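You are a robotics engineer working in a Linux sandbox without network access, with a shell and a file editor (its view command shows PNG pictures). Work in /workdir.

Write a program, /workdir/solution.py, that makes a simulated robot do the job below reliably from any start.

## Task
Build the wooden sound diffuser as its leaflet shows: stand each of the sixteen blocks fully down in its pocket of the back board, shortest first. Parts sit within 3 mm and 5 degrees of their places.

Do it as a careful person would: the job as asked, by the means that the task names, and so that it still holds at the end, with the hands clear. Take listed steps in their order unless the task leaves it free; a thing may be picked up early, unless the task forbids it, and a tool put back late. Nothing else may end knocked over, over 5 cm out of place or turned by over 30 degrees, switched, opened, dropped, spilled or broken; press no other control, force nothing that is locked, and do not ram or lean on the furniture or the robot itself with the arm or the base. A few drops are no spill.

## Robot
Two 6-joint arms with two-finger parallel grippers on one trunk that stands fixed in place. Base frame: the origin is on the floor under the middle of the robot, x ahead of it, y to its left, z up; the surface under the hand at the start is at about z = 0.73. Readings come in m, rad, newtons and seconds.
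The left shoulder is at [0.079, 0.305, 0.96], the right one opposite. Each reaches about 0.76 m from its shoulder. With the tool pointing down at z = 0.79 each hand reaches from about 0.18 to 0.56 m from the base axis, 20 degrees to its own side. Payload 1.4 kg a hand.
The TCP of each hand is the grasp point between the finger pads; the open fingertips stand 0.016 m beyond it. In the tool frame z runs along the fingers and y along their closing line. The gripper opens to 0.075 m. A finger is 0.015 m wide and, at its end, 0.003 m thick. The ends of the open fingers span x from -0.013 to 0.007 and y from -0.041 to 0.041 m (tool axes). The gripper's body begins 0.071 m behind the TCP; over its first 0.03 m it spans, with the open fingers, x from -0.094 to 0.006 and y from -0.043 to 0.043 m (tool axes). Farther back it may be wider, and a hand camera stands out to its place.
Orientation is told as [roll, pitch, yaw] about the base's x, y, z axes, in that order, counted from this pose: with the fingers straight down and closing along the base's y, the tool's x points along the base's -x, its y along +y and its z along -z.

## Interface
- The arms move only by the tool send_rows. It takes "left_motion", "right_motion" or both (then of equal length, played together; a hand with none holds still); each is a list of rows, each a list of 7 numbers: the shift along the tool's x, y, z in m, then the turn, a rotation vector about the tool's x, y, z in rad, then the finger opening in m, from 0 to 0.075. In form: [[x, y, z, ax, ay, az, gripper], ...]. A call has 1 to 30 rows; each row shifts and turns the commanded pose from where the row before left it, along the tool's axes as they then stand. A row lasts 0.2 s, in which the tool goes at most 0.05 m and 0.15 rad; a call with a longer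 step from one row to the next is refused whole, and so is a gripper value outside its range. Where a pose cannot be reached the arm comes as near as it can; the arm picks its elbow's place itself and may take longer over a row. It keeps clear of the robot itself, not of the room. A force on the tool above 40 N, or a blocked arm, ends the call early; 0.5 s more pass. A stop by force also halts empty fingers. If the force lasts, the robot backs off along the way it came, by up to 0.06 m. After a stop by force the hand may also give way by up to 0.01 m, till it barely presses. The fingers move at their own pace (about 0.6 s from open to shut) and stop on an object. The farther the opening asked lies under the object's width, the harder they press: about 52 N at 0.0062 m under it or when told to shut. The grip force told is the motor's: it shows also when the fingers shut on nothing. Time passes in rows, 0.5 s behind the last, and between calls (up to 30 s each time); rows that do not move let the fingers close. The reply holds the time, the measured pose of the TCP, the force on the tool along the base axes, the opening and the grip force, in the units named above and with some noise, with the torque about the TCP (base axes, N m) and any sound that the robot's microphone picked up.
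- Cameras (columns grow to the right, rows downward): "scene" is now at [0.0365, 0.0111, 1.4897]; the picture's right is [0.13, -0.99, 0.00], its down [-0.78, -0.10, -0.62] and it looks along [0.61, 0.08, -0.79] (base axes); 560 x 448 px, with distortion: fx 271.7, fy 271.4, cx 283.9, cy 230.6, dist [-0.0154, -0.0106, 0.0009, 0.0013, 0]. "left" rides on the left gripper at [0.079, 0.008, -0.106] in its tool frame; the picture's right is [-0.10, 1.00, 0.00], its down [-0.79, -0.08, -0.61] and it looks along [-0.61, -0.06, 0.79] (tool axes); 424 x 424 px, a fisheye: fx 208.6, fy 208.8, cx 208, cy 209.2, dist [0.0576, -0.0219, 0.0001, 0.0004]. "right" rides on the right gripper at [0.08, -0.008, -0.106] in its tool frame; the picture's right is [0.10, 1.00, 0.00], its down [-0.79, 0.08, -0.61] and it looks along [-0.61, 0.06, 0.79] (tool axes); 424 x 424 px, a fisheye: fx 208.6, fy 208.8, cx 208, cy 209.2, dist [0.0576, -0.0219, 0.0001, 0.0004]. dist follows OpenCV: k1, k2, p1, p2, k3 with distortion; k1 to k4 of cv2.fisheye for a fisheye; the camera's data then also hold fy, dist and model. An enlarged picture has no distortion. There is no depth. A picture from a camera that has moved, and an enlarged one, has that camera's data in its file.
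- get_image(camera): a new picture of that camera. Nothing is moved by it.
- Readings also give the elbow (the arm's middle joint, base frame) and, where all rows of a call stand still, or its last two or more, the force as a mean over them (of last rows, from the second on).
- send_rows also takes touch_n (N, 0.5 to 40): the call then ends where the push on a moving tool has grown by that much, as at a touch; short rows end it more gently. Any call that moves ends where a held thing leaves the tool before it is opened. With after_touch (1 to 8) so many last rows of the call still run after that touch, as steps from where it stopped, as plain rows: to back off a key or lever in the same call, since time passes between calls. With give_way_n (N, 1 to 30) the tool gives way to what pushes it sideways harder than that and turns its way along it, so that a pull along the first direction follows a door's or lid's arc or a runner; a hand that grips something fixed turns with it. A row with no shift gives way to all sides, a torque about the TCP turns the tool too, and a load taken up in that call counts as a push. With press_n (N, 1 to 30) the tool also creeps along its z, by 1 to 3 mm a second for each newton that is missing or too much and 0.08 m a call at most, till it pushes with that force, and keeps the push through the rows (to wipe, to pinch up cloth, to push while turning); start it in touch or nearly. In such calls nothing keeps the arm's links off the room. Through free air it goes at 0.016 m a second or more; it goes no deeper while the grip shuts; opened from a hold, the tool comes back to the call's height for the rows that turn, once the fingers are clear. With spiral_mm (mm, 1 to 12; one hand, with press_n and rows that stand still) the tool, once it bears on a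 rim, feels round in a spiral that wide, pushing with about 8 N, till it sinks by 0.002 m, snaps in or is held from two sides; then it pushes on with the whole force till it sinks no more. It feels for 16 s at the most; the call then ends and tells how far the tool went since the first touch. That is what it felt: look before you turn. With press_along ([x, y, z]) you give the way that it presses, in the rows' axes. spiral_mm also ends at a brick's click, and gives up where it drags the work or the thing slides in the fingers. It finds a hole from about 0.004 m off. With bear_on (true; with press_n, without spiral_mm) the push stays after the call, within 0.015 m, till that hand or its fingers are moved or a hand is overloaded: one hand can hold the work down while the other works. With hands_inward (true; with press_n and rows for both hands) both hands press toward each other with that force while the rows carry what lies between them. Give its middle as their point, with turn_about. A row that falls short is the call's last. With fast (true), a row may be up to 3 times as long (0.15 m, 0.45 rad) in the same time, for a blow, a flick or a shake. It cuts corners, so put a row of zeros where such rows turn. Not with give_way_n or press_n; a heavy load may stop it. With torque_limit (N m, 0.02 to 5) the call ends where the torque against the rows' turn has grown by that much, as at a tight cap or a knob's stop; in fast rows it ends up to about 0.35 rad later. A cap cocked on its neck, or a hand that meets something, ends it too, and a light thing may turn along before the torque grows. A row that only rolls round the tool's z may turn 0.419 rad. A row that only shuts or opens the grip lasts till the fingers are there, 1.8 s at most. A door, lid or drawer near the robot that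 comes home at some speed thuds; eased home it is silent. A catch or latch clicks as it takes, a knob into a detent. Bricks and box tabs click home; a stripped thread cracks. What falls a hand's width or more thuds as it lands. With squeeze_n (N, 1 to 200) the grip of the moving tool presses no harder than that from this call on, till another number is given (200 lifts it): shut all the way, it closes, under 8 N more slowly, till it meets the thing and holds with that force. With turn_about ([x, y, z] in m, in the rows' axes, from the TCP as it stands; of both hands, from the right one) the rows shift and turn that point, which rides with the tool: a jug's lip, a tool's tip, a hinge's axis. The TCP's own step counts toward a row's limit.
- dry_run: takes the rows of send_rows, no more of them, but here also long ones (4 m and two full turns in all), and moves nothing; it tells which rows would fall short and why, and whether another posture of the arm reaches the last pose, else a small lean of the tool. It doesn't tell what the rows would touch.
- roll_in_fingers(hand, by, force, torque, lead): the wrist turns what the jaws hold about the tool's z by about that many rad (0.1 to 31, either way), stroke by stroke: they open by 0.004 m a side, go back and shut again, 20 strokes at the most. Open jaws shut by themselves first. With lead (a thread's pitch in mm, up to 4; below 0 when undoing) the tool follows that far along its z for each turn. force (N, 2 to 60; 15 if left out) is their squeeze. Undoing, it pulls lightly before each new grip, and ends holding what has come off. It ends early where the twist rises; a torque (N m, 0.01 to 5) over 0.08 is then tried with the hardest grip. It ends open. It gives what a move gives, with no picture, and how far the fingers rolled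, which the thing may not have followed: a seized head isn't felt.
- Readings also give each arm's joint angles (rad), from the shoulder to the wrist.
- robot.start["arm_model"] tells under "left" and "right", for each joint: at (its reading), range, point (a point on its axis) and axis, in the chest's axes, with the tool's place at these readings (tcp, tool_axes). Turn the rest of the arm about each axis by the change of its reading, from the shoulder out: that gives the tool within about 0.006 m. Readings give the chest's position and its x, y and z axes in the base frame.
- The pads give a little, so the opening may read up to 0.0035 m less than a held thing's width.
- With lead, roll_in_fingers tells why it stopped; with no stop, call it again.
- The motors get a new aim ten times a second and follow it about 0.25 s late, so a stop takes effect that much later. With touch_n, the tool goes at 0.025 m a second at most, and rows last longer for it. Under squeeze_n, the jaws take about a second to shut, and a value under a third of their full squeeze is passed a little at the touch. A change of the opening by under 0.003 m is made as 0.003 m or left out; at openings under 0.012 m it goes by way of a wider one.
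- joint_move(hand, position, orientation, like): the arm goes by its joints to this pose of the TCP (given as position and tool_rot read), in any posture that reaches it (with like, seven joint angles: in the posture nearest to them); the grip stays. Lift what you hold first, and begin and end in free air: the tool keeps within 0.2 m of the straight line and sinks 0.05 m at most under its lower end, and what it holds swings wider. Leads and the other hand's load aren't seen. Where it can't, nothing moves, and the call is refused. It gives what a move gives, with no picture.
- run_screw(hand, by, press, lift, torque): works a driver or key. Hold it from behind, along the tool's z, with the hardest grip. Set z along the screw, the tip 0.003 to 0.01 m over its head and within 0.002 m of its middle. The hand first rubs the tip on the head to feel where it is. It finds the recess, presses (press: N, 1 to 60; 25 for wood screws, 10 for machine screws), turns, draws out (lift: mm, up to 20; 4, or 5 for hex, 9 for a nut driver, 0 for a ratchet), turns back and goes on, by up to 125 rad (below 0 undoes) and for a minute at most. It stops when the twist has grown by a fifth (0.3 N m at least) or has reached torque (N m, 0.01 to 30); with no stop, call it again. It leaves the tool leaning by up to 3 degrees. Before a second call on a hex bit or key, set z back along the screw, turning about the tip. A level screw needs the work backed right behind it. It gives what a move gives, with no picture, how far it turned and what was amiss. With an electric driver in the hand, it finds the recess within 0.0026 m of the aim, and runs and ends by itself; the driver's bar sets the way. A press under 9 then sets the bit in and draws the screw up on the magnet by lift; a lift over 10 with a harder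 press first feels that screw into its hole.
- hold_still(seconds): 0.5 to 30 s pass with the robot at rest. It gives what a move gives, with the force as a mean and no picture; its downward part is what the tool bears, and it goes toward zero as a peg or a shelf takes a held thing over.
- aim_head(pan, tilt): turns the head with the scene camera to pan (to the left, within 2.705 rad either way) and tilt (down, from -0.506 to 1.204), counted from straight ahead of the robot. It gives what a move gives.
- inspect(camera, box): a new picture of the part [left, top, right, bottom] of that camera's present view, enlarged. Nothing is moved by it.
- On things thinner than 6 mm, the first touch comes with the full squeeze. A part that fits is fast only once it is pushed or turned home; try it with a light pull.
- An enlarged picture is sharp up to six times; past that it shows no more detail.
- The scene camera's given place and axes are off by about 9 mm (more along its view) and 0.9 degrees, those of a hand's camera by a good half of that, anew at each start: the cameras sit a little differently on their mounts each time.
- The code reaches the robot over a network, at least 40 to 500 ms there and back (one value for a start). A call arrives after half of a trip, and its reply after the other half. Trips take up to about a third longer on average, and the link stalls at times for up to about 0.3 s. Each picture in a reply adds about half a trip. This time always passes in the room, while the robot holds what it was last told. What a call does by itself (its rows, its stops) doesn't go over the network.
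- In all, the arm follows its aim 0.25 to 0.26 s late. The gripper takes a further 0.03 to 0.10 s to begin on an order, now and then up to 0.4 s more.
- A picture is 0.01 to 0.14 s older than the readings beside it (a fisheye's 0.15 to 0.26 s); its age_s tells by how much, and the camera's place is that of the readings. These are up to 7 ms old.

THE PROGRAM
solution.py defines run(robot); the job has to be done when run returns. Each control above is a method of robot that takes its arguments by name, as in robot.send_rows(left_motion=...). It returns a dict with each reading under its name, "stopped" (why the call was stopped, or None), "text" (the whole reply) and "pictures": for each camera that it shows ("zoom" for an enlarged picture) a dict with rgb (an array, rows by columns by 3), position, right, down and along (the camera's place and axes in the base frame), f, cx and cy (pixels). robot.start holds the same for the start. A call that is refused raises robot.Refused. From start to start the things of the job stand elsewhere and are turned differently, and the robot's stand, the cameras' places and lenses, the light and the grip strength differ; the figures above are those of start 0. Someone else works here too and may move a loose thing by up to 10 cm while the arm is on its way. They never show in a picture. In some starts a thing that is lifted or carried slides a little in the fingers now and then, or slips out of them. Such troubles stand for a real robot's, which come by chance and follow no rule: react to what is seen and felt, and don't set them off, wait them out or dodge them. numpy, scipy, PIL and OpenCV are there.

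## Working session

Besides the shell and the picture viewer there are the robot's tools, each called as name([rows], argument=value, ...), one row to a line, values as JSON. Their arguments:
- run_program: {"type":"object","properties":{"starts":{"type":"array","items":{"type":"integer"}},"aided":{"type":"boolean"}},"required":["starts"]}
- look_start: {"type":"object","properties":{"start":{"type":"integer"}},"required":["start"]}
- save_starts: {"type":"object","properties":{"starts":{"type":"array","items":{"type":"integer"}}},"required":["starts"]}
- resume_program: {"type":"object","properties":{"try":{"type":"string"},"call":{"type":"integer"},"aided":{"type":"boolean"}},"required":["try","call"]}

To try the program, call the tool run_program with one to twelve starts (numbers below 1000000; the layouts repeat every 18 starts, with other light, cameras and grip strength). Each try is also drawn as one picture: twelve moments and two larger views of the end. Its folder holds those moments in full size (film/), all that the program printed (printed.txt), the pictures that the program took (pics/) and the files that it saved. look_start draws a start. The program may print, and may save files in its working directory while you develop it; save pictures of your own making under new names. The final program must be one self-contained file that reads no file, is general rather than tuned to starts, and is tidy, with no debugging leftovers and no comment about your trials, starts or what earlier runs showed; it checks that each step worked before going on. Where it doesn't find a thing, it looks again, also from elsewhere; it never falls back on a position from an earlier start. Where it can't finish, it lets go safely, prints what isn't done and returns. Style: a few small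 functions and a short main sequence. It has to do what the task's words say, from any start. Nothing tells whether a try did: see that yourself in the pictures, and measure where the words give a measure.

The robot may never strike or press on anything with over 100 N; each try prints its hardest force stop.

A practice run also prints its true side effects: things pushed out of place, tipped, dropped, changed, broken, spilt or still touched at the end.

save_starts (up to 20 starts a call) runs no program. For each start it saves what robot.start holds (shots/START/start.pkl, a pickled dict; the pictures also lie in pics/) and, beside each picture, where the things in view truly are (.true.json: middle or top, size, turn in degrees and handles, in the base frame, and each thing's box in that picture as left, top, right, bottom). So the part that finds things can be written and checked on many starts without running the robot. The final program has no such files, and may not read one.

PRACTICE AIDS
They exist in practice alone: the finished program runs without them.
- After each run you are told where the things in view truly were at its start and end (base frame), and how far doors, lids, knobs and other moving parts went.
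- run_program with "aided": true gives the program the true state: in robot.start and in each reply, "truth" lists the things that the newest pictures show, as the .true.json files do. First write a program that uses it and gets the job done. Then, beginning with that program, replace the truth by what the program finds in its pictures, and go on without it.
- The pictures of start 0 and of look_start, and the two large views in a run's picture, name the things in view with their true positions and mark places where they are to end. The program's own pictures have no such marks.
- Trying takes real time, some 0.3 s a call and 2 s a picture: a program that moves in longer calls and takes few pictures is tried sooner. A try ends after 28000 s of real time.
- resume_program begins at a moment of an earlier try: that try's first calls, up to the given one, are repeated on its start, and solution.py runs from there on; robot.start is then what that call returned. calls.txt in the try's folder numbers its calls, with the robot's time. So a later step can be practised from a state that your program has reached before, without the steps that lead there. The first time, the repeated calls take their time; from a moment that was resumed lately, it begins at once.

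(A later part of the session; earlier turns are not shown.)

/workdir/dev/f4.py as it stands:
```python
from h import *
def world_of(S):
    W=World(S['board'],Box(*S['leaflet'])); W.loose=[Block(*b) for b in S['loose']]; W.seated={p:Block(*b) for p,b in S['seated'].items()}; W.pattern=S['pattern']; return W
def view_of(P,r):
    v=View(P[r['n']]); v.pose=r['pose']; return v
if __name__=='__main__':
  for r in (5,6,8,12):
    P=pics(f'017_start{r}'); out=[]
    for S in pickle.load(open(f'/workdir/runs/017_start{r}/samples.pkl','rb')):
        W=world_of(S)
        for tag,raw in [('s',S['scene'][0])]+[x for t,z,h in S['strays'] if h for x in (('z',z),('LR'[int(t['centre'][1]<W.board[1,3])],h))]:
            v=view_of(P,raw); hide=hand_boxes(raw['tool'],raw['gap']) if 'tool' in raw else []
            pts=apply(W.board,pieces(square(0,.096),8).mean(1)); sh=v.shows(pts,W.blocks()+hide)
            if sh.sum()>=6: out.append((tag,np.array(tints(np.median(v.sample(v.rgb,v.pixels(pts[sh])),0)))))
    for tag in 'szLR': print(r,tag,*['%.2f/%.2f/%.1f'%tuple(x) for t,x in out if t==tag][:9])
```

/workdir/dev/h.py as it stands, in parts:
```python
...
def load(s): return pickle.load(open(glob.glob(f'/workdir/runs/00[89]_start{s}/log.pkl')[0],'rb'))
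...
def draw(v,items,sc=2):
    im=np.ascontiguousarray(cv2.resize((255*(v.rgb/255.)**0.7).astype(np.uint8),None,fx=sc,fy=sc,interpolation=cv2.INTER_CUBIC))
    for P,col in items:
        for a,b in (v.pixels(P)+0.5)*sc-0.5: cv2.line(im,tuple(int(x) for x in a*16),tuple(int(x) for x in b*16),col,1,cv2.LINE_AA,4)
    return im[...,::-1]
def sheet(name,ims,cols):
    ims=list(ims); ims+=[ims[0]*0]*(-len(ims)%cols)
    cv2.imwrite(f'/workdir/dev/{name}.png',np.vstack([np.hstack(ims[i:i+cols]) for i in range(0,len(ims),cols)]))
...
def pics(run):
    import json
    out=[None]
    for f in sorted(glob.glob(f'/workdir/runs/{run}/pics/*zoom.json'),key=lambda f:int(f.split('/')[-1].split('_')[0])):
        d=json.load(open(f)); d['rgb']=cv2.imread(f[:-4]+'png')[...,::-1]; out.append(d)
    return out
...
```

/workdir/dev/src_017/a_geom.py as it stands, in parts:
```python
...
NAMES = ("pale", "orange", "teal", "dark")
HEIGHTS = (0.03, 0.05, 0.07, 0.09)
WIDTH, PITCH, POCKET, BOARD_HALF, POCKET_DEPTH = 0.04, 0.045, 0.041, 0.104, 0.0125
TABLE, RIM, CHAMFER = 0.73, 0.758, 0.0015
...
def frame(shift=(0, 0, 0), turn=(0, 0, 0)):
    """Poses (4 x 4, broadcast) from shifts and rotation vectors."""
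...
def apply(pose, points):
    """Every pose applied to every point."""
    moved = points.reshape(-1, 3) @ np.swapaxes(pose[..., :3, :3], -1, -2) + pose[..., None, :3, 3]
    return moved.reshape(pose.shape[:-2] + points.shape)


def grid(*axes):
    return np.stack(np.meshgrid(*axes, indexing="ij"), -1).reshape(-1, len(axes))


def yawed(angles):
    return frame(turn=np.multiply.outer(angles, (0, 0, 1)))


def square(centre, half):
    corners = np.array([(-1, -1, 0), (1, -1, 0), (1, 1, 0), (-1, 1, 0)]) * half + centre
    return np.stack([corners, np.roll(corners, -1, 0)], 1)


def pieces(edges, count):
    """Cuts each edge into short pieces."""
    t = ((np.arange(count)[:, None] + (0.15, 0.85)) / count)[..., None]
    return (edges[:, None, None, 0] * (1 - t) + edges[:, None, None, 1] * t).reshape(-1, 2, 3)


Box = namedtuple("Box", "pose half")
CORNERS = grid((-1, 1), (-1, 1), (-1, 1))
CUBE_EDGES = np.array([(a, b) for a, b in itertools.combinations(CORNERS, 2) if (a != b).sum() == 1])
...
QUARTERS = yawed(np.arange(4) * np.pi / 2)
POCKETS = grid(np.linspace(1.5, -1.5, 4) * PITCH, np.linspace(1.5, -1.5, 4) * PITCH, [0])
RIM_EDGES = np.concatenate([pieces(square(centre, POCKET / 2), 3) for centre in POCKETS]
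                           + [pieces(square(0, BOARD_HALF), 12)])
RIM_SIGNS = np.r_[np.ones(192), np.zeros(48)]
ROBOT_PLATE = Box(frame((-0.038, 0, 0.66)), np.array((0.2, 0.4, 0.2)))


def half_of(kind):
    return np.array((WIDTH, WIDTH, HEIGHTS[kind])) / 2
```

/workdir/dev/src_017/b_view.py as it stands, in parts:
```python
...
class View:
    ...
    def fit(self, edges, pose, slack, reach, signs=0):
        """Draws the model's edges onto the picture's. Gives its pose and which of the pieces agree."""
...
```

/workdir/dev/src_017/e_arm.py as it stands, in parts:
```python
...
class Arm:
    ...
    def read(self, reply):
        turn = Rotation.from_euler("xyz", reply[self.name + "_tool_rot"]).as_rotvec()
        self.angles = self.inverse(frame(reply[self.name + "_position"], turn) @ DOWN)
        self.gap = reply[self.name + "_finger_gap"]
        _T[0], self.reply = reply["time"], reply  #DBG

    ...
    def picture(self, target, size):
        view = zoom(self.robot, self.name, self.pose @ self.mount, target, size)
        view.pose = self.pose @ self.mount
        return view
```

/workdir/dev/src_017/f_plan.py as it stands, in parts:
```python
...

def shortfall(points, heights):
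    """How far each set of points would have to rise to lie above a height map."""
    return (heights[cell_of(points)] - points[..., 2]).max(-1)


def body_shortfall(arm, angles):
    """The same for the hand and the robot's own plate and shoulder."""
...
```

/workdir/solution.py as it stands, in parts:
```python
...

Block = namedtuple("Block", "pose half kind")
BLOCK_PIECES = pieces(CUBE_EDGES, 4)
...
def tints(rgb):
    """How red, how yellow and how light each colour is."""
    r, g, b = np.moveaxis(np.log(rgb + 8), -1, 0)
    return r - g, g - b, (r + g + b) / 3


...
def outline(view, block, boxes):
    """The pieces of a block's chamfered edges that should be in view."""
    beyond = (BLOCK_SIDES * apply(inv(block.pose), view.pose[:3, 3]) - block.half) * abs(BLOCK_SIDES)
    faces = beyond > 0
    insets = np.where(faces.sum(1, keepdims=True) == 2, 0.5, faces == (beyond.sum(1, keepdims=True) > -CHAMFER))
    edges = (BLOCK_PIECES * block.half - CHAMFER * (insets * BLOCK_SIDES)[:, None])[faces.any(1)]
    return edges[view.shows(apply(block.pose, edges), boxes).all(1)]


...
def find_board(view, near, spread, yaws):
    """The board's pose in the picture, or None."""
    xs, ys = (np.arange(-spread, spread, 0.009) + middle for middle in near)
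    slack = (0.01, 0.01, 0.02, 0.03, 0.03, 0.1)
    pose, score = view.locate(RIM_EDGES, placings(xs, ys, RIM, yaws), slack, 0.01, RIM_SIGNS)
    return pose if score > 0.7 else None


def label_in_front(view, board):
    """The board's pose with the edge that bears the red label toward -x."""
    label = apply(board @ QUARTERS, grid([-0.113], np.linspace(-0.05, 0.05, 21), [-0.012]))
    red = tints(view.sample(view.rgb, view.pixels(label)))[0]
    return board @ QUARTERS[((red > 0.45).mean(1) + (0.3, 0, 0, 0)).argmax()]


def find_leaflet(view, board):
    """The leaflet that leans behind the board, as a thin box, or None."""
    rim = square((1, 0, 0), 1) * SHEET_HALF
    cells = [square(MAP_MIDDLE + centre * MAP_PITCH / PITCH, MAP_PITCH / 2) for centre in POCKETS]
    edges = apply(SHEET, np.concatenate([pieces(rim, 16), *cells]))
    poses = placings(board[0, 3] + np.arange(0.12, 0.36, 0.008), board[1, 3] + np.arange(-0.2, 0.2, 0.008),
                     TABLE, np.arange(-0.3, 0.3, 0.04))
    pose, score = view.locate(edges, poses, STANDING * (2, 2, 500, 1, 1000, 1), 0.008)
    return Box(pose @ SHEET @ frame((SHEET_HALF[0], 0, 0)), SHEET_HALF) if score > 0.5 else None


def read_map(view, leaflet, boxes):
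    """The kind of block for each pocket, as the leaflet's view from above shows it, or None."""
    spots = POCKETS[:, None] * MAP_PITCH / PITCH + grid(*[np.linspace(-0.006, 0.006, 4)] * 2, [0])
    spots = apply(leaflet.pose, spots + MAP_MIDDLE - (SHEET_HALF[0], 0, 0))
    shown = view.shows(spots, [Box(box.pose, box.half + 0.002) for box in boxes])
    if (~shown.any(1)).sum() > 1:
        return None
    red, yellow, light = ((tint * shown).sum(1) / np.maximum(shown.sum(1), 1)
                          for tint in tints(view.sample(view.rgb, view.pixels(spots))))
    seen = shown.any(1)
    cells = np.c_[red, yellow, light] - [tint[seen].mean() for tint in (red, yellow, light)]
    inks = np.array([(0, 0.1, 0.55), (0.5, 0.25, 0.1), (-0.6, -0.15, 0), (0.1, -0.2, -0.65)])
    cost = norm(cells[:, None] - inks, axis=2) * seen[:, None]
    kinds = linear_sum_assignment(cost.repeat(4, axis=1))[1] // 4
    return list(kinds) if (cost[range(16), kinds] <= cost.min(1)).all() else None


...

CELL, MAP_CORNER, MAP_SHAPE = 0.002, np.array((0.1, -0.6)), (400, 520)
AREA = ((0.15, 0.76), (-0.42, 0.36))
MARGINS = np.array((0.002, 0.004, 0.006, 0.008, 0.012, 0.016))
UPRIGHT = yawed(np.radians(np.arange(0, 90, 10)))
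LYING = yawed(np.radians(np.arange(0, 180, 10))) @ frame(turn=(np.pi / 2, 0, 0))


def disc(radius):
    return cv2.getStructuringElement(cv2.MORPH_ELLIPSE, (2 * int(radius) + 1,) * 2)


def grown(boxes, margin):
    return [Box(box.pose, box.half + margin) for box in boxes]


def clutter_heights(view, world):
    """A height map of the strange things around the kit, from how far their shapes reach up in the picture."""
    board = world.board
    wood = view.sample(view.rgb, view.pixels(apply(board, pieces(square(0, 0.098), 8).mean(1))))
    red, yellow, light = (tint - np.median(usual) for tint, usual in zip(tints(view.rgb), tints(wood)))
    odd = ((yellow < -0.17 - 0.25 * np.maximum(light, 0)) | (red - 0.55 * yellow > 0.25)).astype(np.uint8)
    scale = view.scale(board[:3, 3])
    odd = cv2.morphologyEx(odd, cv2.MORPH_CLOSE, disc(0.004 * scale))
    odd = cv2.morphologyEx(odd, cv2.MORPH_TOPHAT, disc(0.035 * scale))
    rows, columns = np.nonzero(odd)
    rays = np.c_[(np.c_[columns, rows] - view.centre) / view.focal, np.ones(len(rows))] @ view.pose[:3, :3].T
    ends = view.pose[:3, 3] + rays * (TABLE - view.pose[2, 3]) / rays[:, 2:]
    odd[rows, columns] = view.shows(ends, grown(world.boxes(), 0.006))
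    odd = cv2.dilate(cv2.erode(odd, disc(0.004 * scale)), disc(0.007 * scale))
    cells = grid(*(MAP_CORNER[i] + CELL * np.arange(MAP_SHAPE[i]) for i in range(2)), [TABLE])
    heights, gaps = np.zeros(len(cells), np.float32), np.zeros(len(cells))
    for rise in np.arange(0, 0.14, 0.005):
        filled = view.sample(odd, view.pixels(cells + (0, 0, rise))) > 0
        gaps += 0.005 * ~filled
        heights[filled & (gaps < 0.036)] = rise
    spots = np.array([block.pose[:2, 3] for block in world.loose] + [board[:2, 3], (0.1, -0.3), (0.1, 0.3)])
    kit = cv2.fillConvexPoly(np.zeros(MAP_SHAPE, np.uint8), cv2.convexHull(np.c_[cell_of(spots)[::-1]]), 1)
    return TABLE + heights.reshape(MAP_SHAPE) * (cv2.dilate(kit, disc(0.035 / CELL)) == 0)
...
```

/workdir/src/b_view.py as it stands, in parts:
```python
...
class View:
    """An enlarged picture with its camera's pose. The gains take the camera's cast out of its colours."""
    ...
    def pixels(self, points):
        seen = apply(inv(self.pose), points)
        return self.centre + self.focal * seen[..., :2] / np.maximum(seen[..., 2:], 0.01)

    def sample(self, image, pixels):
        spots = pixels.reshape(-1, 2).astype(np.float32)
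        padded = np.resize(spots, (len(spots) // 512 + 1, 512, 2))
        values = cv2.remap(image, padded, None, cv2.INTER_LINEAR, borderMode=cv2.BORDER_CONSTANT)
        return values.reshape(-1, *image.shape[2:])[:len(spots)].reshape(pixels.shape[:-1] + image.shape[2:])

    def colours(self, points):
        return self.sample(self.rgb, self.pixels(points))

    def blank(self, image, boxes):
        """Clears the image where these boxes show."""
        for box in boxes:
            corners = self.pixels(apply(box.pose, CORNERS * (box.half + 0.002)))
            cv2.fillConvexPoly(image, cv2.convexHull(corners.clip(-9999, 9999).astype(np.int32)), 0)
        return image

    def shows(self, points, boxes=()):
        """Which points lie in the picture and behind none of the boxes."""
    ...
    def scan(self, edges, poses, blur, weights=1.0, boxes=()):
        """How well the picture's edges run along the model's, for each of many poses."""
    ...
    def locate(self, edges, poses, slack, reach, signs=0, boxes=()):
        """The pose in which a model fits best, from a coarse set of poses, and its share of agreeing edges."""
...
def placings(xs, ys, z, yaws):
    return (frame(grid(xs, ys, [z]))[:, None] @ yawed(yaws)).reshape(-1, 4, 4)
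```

View /workdir/dev/z.png

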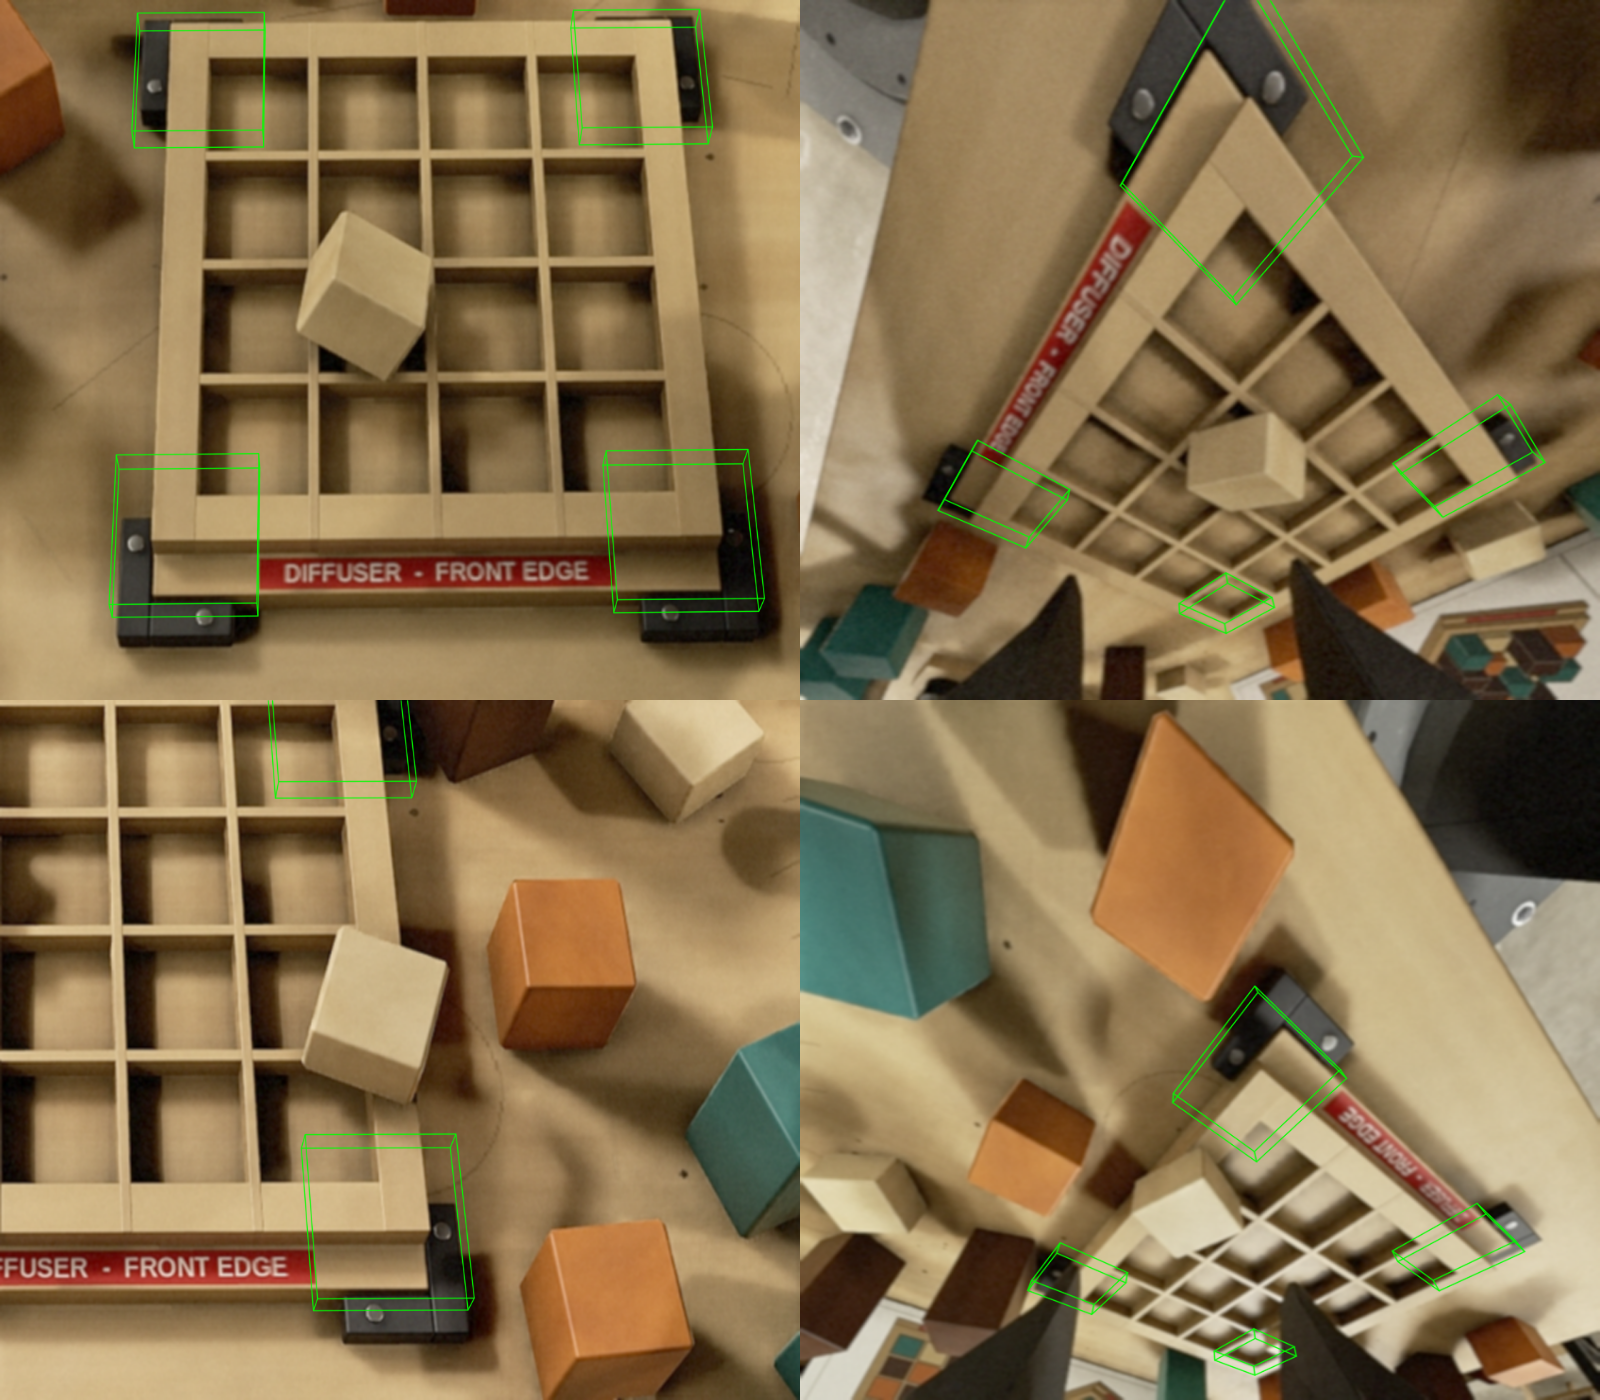

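```bash
cd /workdir; cat > src/c_things.py <<'EOF'


# ---------------------------------------------------------------- board and leaflet in pictures

WOOD = np.array((140, 115, 76))
SHEET = frame(turn=(0, -np.pi / 3, 0))
SHEET_HALF = np.array((0.15, 0.212, 0.002))
MAP_MIDDLE, MAP_PITCH = np.array((0.066, -0.126, 0)), 0.0206
INKS = np.array([(0, 0.1, 0.55), (0.5, 0.25, 0.1), (-0.6, -0.15, 0), (0.1, -0.2, -0.65)])


def tints(rgb):
    """How red, how yellow and how light each colour is."""
    r, g, b = np.moveaxis(np.log(rgb + 8), -1, 0)
    return r - g, g - b, (r + g + b) / 3


def balance(view, board):
    """The gains that give the board's border its usual colour."""
    border = apply(board, pieces(square(0, 0.096), 12).mean(1))
    return WOOD / np.median(view.colours(border[view.shows(border)]), axis=0)


def find_board(view, near, spread, yaws):
    """The board's pose in the picture, or None."""
    xs, ys = (np.arange(-spread, spread, 0.009) + middle for middle in near)
    slack = (0.01, 0.01, 0.02, 0.03, 0.03, 0.1)
    pose, score = view.locate(RIM_EDGES, placings(xs, ys, RIM, yaws), slack, 0.01, RIM_SIGNS)
    return pose if score > 0.7 else None


def label_in_front(view, board):
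    """The board's pose with the edge that bears the red label toward -x."""
    red = tints(view.colours(apply(board @ QUARTERS, grid([-0.113], np.linspace(-0.05, 0.05, 21), [-0.012]))))[0]
    return board @ QUARTERS[((red > 0.45).mean(1) + (0.3, 0, 0, 0)).argmax()]


def find_leaflet(view, board):
    """The leaflet that leans behind the board, as a thin box, or None."""
    rim = square((1, 0, 0), 1) * SHEET_HALF
    cells = [square(MAP_MIDDLE + centre * MAP_PITCH / PITCH, MAP_PITCH / 2) for centre in POCKETS]
    edges = apply(SHEET, np.concatenate([pieces(rim, 16), *cells]))
    poses = placings(board[0, 3] + np.arange(0.12, 0.36, 0.008), board[1, 3] + np.arange(-0.2, 0.2, 0.008),
                     TABLE, np.arange(-0.3, 0.3, 0.04))
    pose, score = view.locate(edges, poses, (0.01, 0.01, 0.005, 1e-5, 0.01, 0.15), 0.008)
    return Box(pose @ SHEET @ frame((SHEET_HALF[0], 0, 0)), SHEET_HALF) if score > 0.5 else None


def read_map(view, leaflet, boxes):
    """The kind of block for each pocket, as the leaflet's view from above shows it, or None."""
    spots = POCKETS[:, None] * MAP_PITCH / PITCH + grid(*[np.linspace(-0.006, 0.006, 4)] * 2, [0])
    spots = apply(leaflet.pose, spots + MAP_MIDDLE - (SHEET_HALF[0], 0, 0))
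    shown = view.shows(spots, grown(boxes, 0.002))
    seen = shown.any(1)
    if seen.sum() < 15:
        return None
    cells = (np.array(tints(view.colours(spots))) * shown).sum(2).T / np.maximum(shown.sum(1), 1)[:, None]
    cost = norm((cells - cells[seen].mean(0))[:, None] - INKS, axis=2) * seen[:, None]
    kinds = linear_sum_assignment(cost.repeat(4, axis=1))[1] // 4
    return list(kinds) if (cost[range(16), kinds] <= cost.min(1)).all() else None


# ---------------------------------------------------------------- blocks in pictures

Block = namedtuple("Block", "pose half kind")
Sighting = namedtuple("Sighting", "block score shown")
BLOCK_PIECES, BLOCK_SIDES = pieces(CUBE_EDGES, 4), np.repeat(CUBE_EDGES.mean(1), 4, axis=0)
BLOCK_SKIN = np.concatenate([np.roll(grid((-1, 1), (-0.6, 0, 0.6), (-0.6, 0, 0.6)), i, 1) for i in range(3)])
BLOCK_SHELL = np.array([point for point in grid(*[np.linspace(-1, 1, 7)] * 3) if abs(point).max() == 1])
UPRIGHT = yawed(np.radians(np.arange(0, 90, 10)))
LYING = yawed(np.radians(np.arange(0, 180, 10))) @ frame(turn=(np.pi / 2, 0, 0))
TUMBLED = np.concatenate([yawed(yaw) @ frame(turn=(tilt, 0, 0)) @ yawed(np.arange(7) * np.pi / 14)
                          for tilt in np.linspace(0, np.pi / 2, 8)
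                          for yaw in np.linspace(0, 2 * np.pi, int(28 * np.sin(tilt)) + 1, endpoint=False)])


def make_block(kind, pose):
    return Block(pose, np.array((WIDTH, WIDTH, HEIGHTS[kind])) / 2, kind)


def on_table(block):
    """The block laid flat on the table, on the face that is lowest now."""
    up = block.pose[:3, :3] @ np.eye(3)[abs(block.pose[2, :3]).argmax()]
    pose = frame(turn=Rotation.align_vectors([(0, 0, np.sign(up[2]))], [up])[0].as_rotvec()) @ block.pose
    pose[:3, 3] = *block.pose[:2, 3], TABLE + abs(pose[2, :3]) @ block.half
    return block._replace(pose=pose)


def is_flat(block, within=0.001):
    return abs(apply(on_table(block).pose - block.pose, CORNERS * block.half)).max() < within


def coloured(rgb, kind):
    red, yellow, light = tints(rgb)
    return [(abs(red - 0.14) < 0.2) & (abs(yellow - 0.34) < 0.3) & (light > 3.4),
            (red > 0.3) & (yellow > 0.25) & (yellow + 0.7 * light > 3.3),
            red < -0.1,
            (red > 0.55 * yellow) & (yellow < 0.65) & (light < 4.7)][kind]


def outline(view, block, boxes):
    """The pieces of a block's chamfered edges that should be in view."""
    beyond = (BLOCK_SIDES * apply(inv(block.pose), view.pose[:3, 3]) - block.half) * abs(BLOCK_SIDES)
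    faces = beyond > 0
    insets = np.where(faces.sum(1, keepdims=True) == 2, 0.5, faces == (beyond.sum(1, keepdims=True) > -CHAMFER))
    edges = (BLOCK_PIECES * block.half - CHAMFER * (insets * BLOCK_SIDES)[:, None])[faces.any(1)]
    return edges[view.shows(apply(block.pose, edges), boxes).all(1)]


def refit(view, block, boxes, slack=None):
    """The block as the picture shows it, how well it agrees and how much of it is in view. A flat one stays flat."""
    flat, up = is_flat(block), abs(block.pose[2, :3]) > 0.9
    if slack is None:
        slack = np.r_[0.005 * ~up, 0.15 * up] + 1e-5 if flat else np.repeat((0.005, 0.1), 3)
    for span in (0.005, 0.002):
        pose, agree = view.fit(outline(view, block, boxes), block.pose, slack, span)
        block = block._replace(pose=pose)
    top = apply(pose, BLOCK_SKIN[np.trunc(BLOCK_SKIN) @ pose[2, :3] > 0.57] * block.half)
    shown = view.shows(top, boxes)
    colour = coloured(view.colours(top[shown]), block.kind).sum() / max(shown.sum(), 1)
    return Sighting(on_table(block) if flat else block, agree.sum() / (len(agree) + 3) * min(colour / 0.75, 1),
                    min(len(agree) / 32, shown.mean()))


def ranked(view, kind, spots, stances, boxes, blur):
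    """All poses of a block at these spots, the likeliest first."""
    poses, half = (frame(spots)[:, None] @ stances).reshape(-1, 4, 4), make_block(kind, None).half
    if not len(poses):
        return poses
    eyes = ((view.pose[:3, 3] - poses[:, None, :3, 3]) @ poses[:, :3, :3])
    facing = (CUBE_EDGES.mean(1) * eyes > half).any(-1).repeat(2, axis=1)
    return poses[np.argsort(-view.scan(pieces(CUBE_EDGES, 2) * half, poses, blur, facing, boxes))]


def convincing(sighting, boxes, overlap):
    body = apply(sighting.block.pose, BLOCK_SHELL * (sighting.block.half - overlap))
    return sighting.score > 0.67 and sighting.shown > 0.55 and not any(inside(body, box).any() for box in boxes)


def search_flat(view, kind, stances, boxes, count):
    """Up to so many blocks of a kind that rest flat on the table."""
    rise = abs(stances[0, 2, :3]) @ make_block(kind, None).half
    spots = grid(np.arange(*AREA[0], 0.003), np.arange(*AREA[1], 0.003), [TABLE + rise])
    probes = spots[:, None] + grid((-0.01, 0.01), (-0.01, 0.01), [rise])
    right = coloured(view.colours(probes), kind)
    spots, probes, right = (array[right.any(1)] for array in (spots, probes, right))
    shown = view.shows(probes, boxes)
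    keep = (right & shown).any(1) & (right | ~shown).all(1)
    for box in grown(boxes, 0.012):
        keep &= ~inside(spots - (0, 0, rise - 0.014), box)
    poses, found = ranked(view, kind, spots[keep], stances, boxes, 0.0015), []
    for _ in range(count + 10):
        if len(poses):
            others = boxes + [sighting.block for sighting in found]
            sighting = refit(view, make_block(kind, poses[0]), others)
            good = convincing(sighting, others, 0.002)
            found += [sighting] * bool(good)
            poses = poses[norm(poses[:, :2, 3] - poses[0, :2, 3], axis=1) > (0.03 if good else 0.008)]
    return sorted(found, key=lambda sighting: -sighting.score)[:count]


def settle(view, block, boxes, relief):
    """Slides a tumbled block along the line of sight till it rests on something, and fits it there."""
    ray = block.pose[:3, 3] - view.pose[:3, 3]
    poses = frame(np.outer(np.linspace(0.06, -0.06, 61), ray)) @ block.pose
    sunk = shortfall(apply(poses, BLOCK_SHELL * (block.half - 0.002)), relief)
    block = block._replace(pose=poses[np.maximum(sunk, -0.002).argmin()])
    free = refit(view, block, boxes, np.repeat((0.001, 0.1), 3))
    flat = refit(view, on_table(free.block), boxes)
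    return flat if is_flat(free.block, 0.008) and flat.score > free.score - 0.1 else free


def search_tumbled(view, kind, spot, boxes, relief):
    """The best fit of a block in any pose near a spot."""
    steps = np.linspace(-0.018, 0.018, 9)
    spots = spot + grid(steps, steps, [0]) @ view.pose[:3, :3].T
    poses = ranked(view, kind, spots[coloured(view.colours(spots), kind)], TUMBLED, [], 0.002)
    fits = sorted((refit(view, make_block(kind, pose), boxes) for pose in poses[:30]), key=lambda fit: -fit.score)
    return [settle(view, fit.block, boxes, relief) for fit in fits[:4]]


def suspects(view, kind, boxes, relief, before=None):
    """Spots at which a kind's colour shows and no known thing does; for a fixed camera, where the picture changed."""
    sign, scale = view.blank(np.float32(coloured(view.rgb, kind)), boxes), view.scale((0.42, 0, TABLE))
    if before is not None:
        change = view.tone - before.tone
        sign *= np.minimum(norm(change - cv2.GaussianBlur(change, (0, 0), 0.03 * scale), axis=2), 3) / 3
    spots = grid(np.arange(*AREA[0], 0.004), np.arange(*AREA[1], 0.004), [0.02])
    spots[:, 2] += cv2.blur(relief, (15, 15))[cell_of(spots)]
    strength = view.sample(cv2.GaussianBlur(sign, (0, 0), 0.014 * scale), view.pixels(spots))
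    for _ in range(5):
        if strength.max() > 0.1:
            spot = spots[strength.argmax()]
            strength[norm(view.pixels(spots) - view.pixels(spot), axis=1) < 0.025 * view.scale(spot)] = 0
            yield spot
EOF
python - <<'EOF'
p='/workdir/src/a_geom.py'; s=open(p).read()
s=s.replace('''def half_of(kind):
    return np.array((WIDTH, WIDTH, HEIGHTS[kind])) / 2
''','''CELL, MAP_CORNER, MAP_SHAPE = 0.002, np.array((0.1, -0.6)), (400, 520)
AREA = ((0.15, 0.76), (-0.48, 0.4))


def grown(boxes, margin):
    return [Box(box.pose, box.half + margin) for box in boxes]


def inside(points, box):
    return (abs(apply(inv(box.pose), points)) < box.half).all(-1)


def disc(radius):
    return cv2.getStructuringElement(cv2.MORPH_ELLIPSE, (2 * int(radius) + 1,) * 2)


def cell_of(points):
    """The cells of a height map that lie under these points."""
    cells = np.clip(np.rint((points[..., :2] - MAP_CORNER) / CELL).astype(np.int32), 0, np.int32(MAP_SHAPE) - 1)
    return cells[..., 0], cells[..., 1]


def stamp(heights, boxes):
    """Raises a height map to the tops of these boxes."""
    for box in boxes:
        for axis in np.nonzero(abs(box.pose[2, :3]) > 0.05)[0]:
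            spans = [np.linspace(-half, half, int(1600 * half) + 2) for half in box.half]
            spans[axis] = [np.sign(box.pose[2, axis]) * box.half[axis]]
            points = apply(box.pose, grid(*spans))
            np.maximum.at(heights, cell_of(points), points[:, 2])
    return heights


def shortfall(points, heights):
    """How far each set of points would have to rise to lie above a height map."""
    return (heights[cell_of(points)] - points[..., 2]).max(-1)
''').replace('''np.array((0.2, 0.4, 0.2)))


CELL''','''np.array((0.2, 0.4, 0.2)))
CELL''')
open(p,'w').write(s)
p='/workdir/src/f_plan.py'; s=open(p).read()
s=s.replace('''def shortfall(points, heights):
    """How far each set of points would have to rise to lie above a height map."""
    return (heights[cell_of(points)] - points[..., 2]).max(-1)


''','')
open(p,'w').write(s)
EOF
cat > src/d_world.py <<'EOF'


# ---------------------------------------------------------------- what is known of the table

MARGINS = np.array((0.002, 0.004, 0.006, 0.008, 0.012, 0.016))
FITTINGS = [Box(frame((x, y, TABLE - RIM)), np.array((0.022, 0.022, 0.01)))
            for x, y in grid((-0.113, 0.095), (-0.095, 0.095))]
FITTINGS.append(Box(frame((-0.112, 0, TABLE - RIM)), np.array((0.01, BOARD_HALF, 0.016))))
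SEATED_SLACK = (0.001, 0.001, 0.002, 0.01, 0.01, 0.02)


def hull(spots):
    """A map of the cells that lie between these spots."""
    return cv2.fillConvexPoly(np.zeros(MAP_SHAPE, np.uint8), cv2.convexHull(np.c_[cell_of(np.array(spots))[::-1]]), 1)


def clutter_heights(view, world):
    """A height map of the strange things around the kit, from how far their shapes reach up in the picture."""
    red, yellow, light = (tint - usual for tint, usual in zip(tints(view.rgb), tints(WOOD)))
    odd = ((yellow < -0.17 - 0.25 * np.maximum(light, 0)) | (red - 0.55 * yellow > 0.25)).astype(np.uint8)
    scale = view.scale(world.board[:3, 3])
    odd = cv2.morphologyEx(odd, cv2.MORPH_CLOSE, disc(0.004 * scale))
    odd = view.blank(cv2.morphologyEx(odd, cv2.MORPH_TOPHAT, disc(0.035 * scale)), grown(world.boxes(), 0.004))
    odd = cv2.dilate(cv2.erode(odd, disc(0.004 * scale)), disc(0.007 * scale))
    cells = grid(*(MAP_CORNER[i] + CELL * np.arange(MAP_SHAPE[i]) for i in range(2)), [TABLE])
    heights, gaps = np.zeros(len(cells), np.float32), np.zeros(len(cells))
    for rise in np.arange(0, 0.14, 0.005):
        filled = view.sample(odd, view.pixels(cells + (0, 0, rise))) > 0
        gaps += 0.005 * ~filled
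        heights[filled & (gaps < 0.036)] = rise
    kit = hull([block.pose[:2, 3] for block in world.loose] + [world.board[:2, 3], (0.1, -0.3), (0.1, 0.3)])
    return TABLE + heights.reshape(MAP_SHAPE) * (cv2.dilate(kit, disc(0.035 / CELL)) == 0)


class World:
    """The board, the leaflet and the blocks, in a frame in which the board lies level."""

    def __init__(self, board, leaflet):
        self.board, self.leaflet = board, leaflet
        self.slab = Box(board @ frame((0, 0, -0.0145)), np.array((BOARD_HALF, BOARD_HALF, 0.014)))
        self.loose, self.seated, self.pattern, self.field = [], {}, None, None
        self.ground = stamp(np.full(MAP_SHAPE, TABLE, np.float32),
                            [self.slab, leaflet] + [Box(board @ box.pose, box.half) for box in FITTINGS])
        self.ground[cell_of(apply(board, POCKETS[:, None] + grid(*[np.linspace(-0.02, 0.02, 31)] * 2, [0])))] \
            = RIM - POCKET_DEPTH

    def blocks(self, but=None):
        return [block for block in [*self.seated.values(), *self.loose] if block is not but]

    def boxes(self, but=None):
        return [self.slab, self.leaflet, ROBOT_PLATE] + self.blocks(but)

    def forget(self, block):
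        self.loose = [other for other in self.loose if other is not block]

    def lacking(self):
        """How many blocks of each kind are not accounted for."""
        return {kind: count for kind in (3, 2, 1, 0) if (count := 4 - sum(b.kind == kind for b in self.blocks())) > 0}

    def vacant(self, kind):
        return [pocket for pocket in range(16) if self.pattern[pocket] == kind and pocket not in self.seated]

    def seat(self, pocket):
        """The block that belongs in a pocket, as it stands there."""
        kind = self.pattern[pocket]
        return make_block(kind, self.board @ frame(POCKETS[pocket] + (0, 0, HEIGHTS[kind] / 2 - POCKET_DEPTH)))

    def relief(self, but=None):
        return stamp(self.ground.copy(), self.blocks(but))

    def terrain(self, but=None):
        """Height maps of all that stands on the table, widened by each of the margins."""
        relief = self.relief(but)
        return np.array([cv2.dilate(relief, disc(margin / CELL + 0.5)) for margin in MARGINS])

    def landmarks(self, view, hiding):
        """The known edges that should be in view, and their signs."""
        rims = apply(self.board, RIM_EDGES)
        shown = view.shows(rims, self.boxes()[1:] + hiding).all(1)
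        edges = np.concatenate([rims[shown]] + [apply(block.pose, outline(view, block, self.boxes(block) + hiding))
                                                for block in self.blocks()])
        return edges, np.r_[RIM_SIGNS[shown], np.zeros(len(edges) - shown.sum())]

    def follow(self, view, hiding):
        """Fits the loose blocks that are in view anew and forgets those that are gone."""
        for block in list(self.loose):
            again = refit(view, block, self.boxes(block) + hiding)
            if again.shown > 0.55:
                self.forget(block)
                self.loose += [again.block] * bool(again.score > 0.5)

    def search(self, view, hiding, stances=UPRIGHT):
        """Looks for missing blocks that rest flat on the table."""
        for kind, count in self.lacking().items():
            self.loose += [found.block for found in search_flat(view, kind, stances, self.boxes() + hiding, count)]
EOF
cd dev; cat > f7.py <<'EOF'
from f4 import *
import h
ims=[]
only=[tuple(map(int,a.split('-'))) for a in sys.argv[1:]]
for r in (5,6,8,12):
    P=pics(f'017_start{r}'); SS=pickle.load(open(f'/workdir/runs/017_start{r}/samples.pkl','rb'))
    g=balance(view_of(P,SS[0]['before']),SS[0]['board'])
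    def V(raw):
        v=View(P[raw['n']],g); v.pose=raw['pose']; return v
    for i,S in enumerate(SS):
        if only and (r,i) not in only: continue
        W=world_of(S); wide=V(S['scene'][0]); before=V(S['before']); W.follow(wide,[])
        for t,z,hd in S['strays']:
            c=np.array(t['centre']); kind=NAMES.index(t['name'].split()[0])
            if c[2]<.7 or any(norm(b.pose[:3,3]-c)<.012 for b in W.loose): continue
            t0=time.time(); rel=W.relief(); sus=list(suspects(wide,kind,W.blocks()+[W.leaflet],rel,before))
            d=[norm(wide.pixels(s)-wide.pixels(c))/wide.scale(c)*1e3 for s in sus]
            zv=V(z); out=[]
            for s in sus:
                if norm(s[:2]-c[:2])<.05:
                    out+=search_tumbled(zv,kind,s,W.boxes(),rel); 
                    if out and max(o.score for o in out)>.75: break
            line=f"{r}-{i} {t['name'][:4]} tilt {t['tilt']} z {c[2]} sus {np.round(d)}"
            if out:
                b=max(out,key=lambda o:o.score); line+=f" score {b.score:.2f} shown {b.shown:.2f} err {((b.block.pose[:3,3]-c)*1e3).round()} tilt {np.degrees(np.arccos(abs(b.block.pose[2,2]).clip(0,1))):.0f} flat {is_flat(b.block)} conv {convincing(b,W.blocks(),.004)}"
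                im=draw(zv,[(apply(b.block.pose,outline(zv,b.block,W.boxes())),(0,255,0))],1); x,y=np.clip(zv.pixels(c).astype(int),110,(450,335)); im=np.ascontiguousarray(im[y-110:y+110,x-110:x+110]); cv2.putText(im,f'{r}-{i}',(5,18),0,.6,(255,255,0),2); ims.append(im)
            print(line,'%.1fs'%(time.time()-t0))
sheet('z',ims,7)
EOF
python f7.py
```

```text
5-0 pale tilt 0 z 0.745 sus [10. 89. 17. 36. 64.] score 0.89 shown 1.00 err [ 7. -6.  0.] tilt 0 flat True conv True 1.0s
5-1 pale tilt 0 z 0.745 sus [24.  3. 27. 50. 24.] score 0.82 shown 1.00 err [ 4. -4.  0.] tilt 0 flat True conv True 1.0s
5-2 pale tilt 0 z 0.745 sus [48.  3. 23. 60. 45.] score 0.90 shown 1.00 err [ 4. -4.  0.] tilt 0 flat True conv True 2.1s
5-3 oran tilt 0 z 0.755 sus [16. 31. 12. 40. 17.] score 0.92 shown 1.00 err [ 5. -7. -0.] tilt 0 flat True conv True 1.0s
5-4 pale tilt 0 z 0.745 sus [ 9. 23. 34. 49. 23.] score 0.85 shown 1.00 err [ 7. -5.  0.] tilt 0 flat True conv True 1.1s
5-5 oran tilt 90 z 0.75 sus [20. 22. 24. 40. 40.] score 0.89 shown 1.00 err [ 6. -8.  0.] tilt 90 flat True conv True 1.1s
5-6 oran tilt 90 z 0.778 sus [12. 34. 19. 20. 33.] score 0.90 shown 1.00 err [ 5. -6.  1.] tilt 89 flat False conv True 1.1s
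5-7 oran tilt 90 z 0.778 sus [ 19. 386.  28.  32. 398.] score 0.71 shown 0.88 err [ 5. -5.  1.] tilt 87 flat False conv True 2.5s
5-7 teal tilt 35 z 0.788 sus [14. 21. 30. 38. 36.] score 0.82 shown 0.97 err [ 4. -5.  2.] tilt 35 flat False conv True 1.0s
5-8 dark tilt 90 z 0.75 sus [15. 15. 40. 34. 40.] score 0.90 shown 1.00 err [ 6. -6.  0.] tilt 90 flat True conv True 1.1s
6-0 pale tilt 0 z 0.773 sus [152. 167. 129.  20.  56.] score 0.82 shown 1.00 err [13.  8. -0.] tilt 4 flat False conv True 1.0s
6-1 pale tilt 0 z 0.773 sus [121. 147. 101. 139. 173.] 0.1s
6-1 oran tilt 28 z 0.811 sus [19.  9. 42. 35. 21.] score 0.90 shown 1.00 err [15.  8. -4.] tilt 28 flat False conv True 0.9s
6-2 teal tilt 90 z 0.75 sus [23. 17. 44. 28. 38.] score 0.88 shown 0.91 err [14. 10.  0.] tilt 90 flat True conv True 3.3s
6-6 dark tilt 90 z 0.75 sus [18. 35. 11. 28. 35.] score 0.90 shown 0.88 err [11. 10.  0.] tilt 90 flat True conv True 1.6s
6-7 dark tilt 90 z 0.755 sus [ 9. 28. 25. 52. 34.] score 0.92 shown 1.00 err [14.  8. -1.] tilt 90 flat False conv True 0.8s
8-0 pale tilt 34 z 0.772 sus [154. 173. 131.  30. 156.] score 0.87 shown 1.00 err [22. 15. -0.] tilt 35 flat False conv True 0.9s
8-1 pale tilt 0 z 0.76 sus [ 25. 124. 147. 248.  46.] score 0.76 shown 1.00 err [10. 21. 20.] tilt 27 flat False conv True 0.9s
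8-2 pale tilt 90 z 0.75 sus [63. 40. 85. 85. 66.] score 0.78 shown 0.47 err [20. 16.  0.] tilt 90 flat True conv False 0.8s
8-3 oran tilt 90 z 0.75 sus [28. 52. 24.  6. 48.] score 0.86 shown 1.00 err [24. 15.  0.] tilt 90 flat True conv True 1.0s
8-3 dark tilt 0 z 0.775 sus [143. 146. 125. 228. 152.] 0.1s
8-4 oran tilt 0 z 0.77 sus [37. 33. 46. 12. 54.] score 0.82 shown 0.78 err [23. 15. -0.] tilt 1 flat False conv True 0.9s
8-5 teal tilt 90 z 0.75 sus [30. 42. 45. 16. 56.] score 0.92 shown 1.00 err [23. 14.  0.] tilt 90 flat True conv True 1.0s
8-7 pale tilt 90 z 0.75 sus [ 83. 130. 129.  82.  80.] 0.1s
8-7 dark tilt 90 z 0.75 sus [34. 16. 54. 55. 57.] score 0.81 shown 1.00 err [20. 17.  0.] tilt 90 flat True conv True 0.9s
8-8 dark tilt 90 z 0.75 sus [47. 43. 36. 21. 24.] score 0.90 shown 1.00 err [20. 16.  0.] tilt 90 flat True conv True 0.9s
12-0 pale tilt 90 z 0.75 sus [39. 17. 63. 28. 60.] score 0.85 shown 1.00 err [12.  0. -0.] tilt 90 flat True conv True 1.5s
12-1 oran tilt 90 z 0.75 sus [20. 29. 22. 44.  7.] score 0.90 shown 1.00 err [14. -0.  0.] tilt 90 flat True conv True 0.9s
12-1 teal tilt 0 z 0.765 sus [27. 50. 13. 29. 49.] score 0.83 shown 0.66 err [13.  1.  0.] tilt 0 flat True conv True 0.8s
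12-2 oran tilt 0 z 0.755 sus [28. 27.  1. 47. 39.] score 0.77 shown 1.00 err [10.  0.  0.] tilt 0 flat True conv True 0.8s
12-3 oran tilt 0 z 0.783 sus [20. 11. 32. 21. 45.] score 0.90 shown 0.88 err [12.  1.  1.] tilt 1 flat False conv True 0.9s
12-4 oran tilt 1 z 0.783 sus [24. 39. 20. 24. 46.] score 0.87 shown 1.00 err [13.  0. -0.] tilt 1 flat False conv True 0.7s
12-5 teal tilt 90 z 0.75 sus [ 7. 34. 21. 31. 21.] score 0.81 shown 0.75 err [13.  2.  0.] tilt 90 flat True conv True 0.9s
12-5 dark tilt 0 z 0.775 sus [70. 36. 86. 80. 94.] score 0.48 shown 0.75 err [-27.   2.  22.] tilt 12 flat False conv False 0.7s
12-6 oran tilt 0 z 0.783 sus [13. 29. 37. 14. 37.] score 0.90 shown 1.00 err [13.  1. -1.] tilt 0 flat False conv True 0.8s
12-6 dark tilt 176 z 0.775 sus [26. 12. 15. 37. 35.] score 0.74 shown 0.50 err [-2.  2.  4.] tilt 15 flat False conv False 4.1s
```

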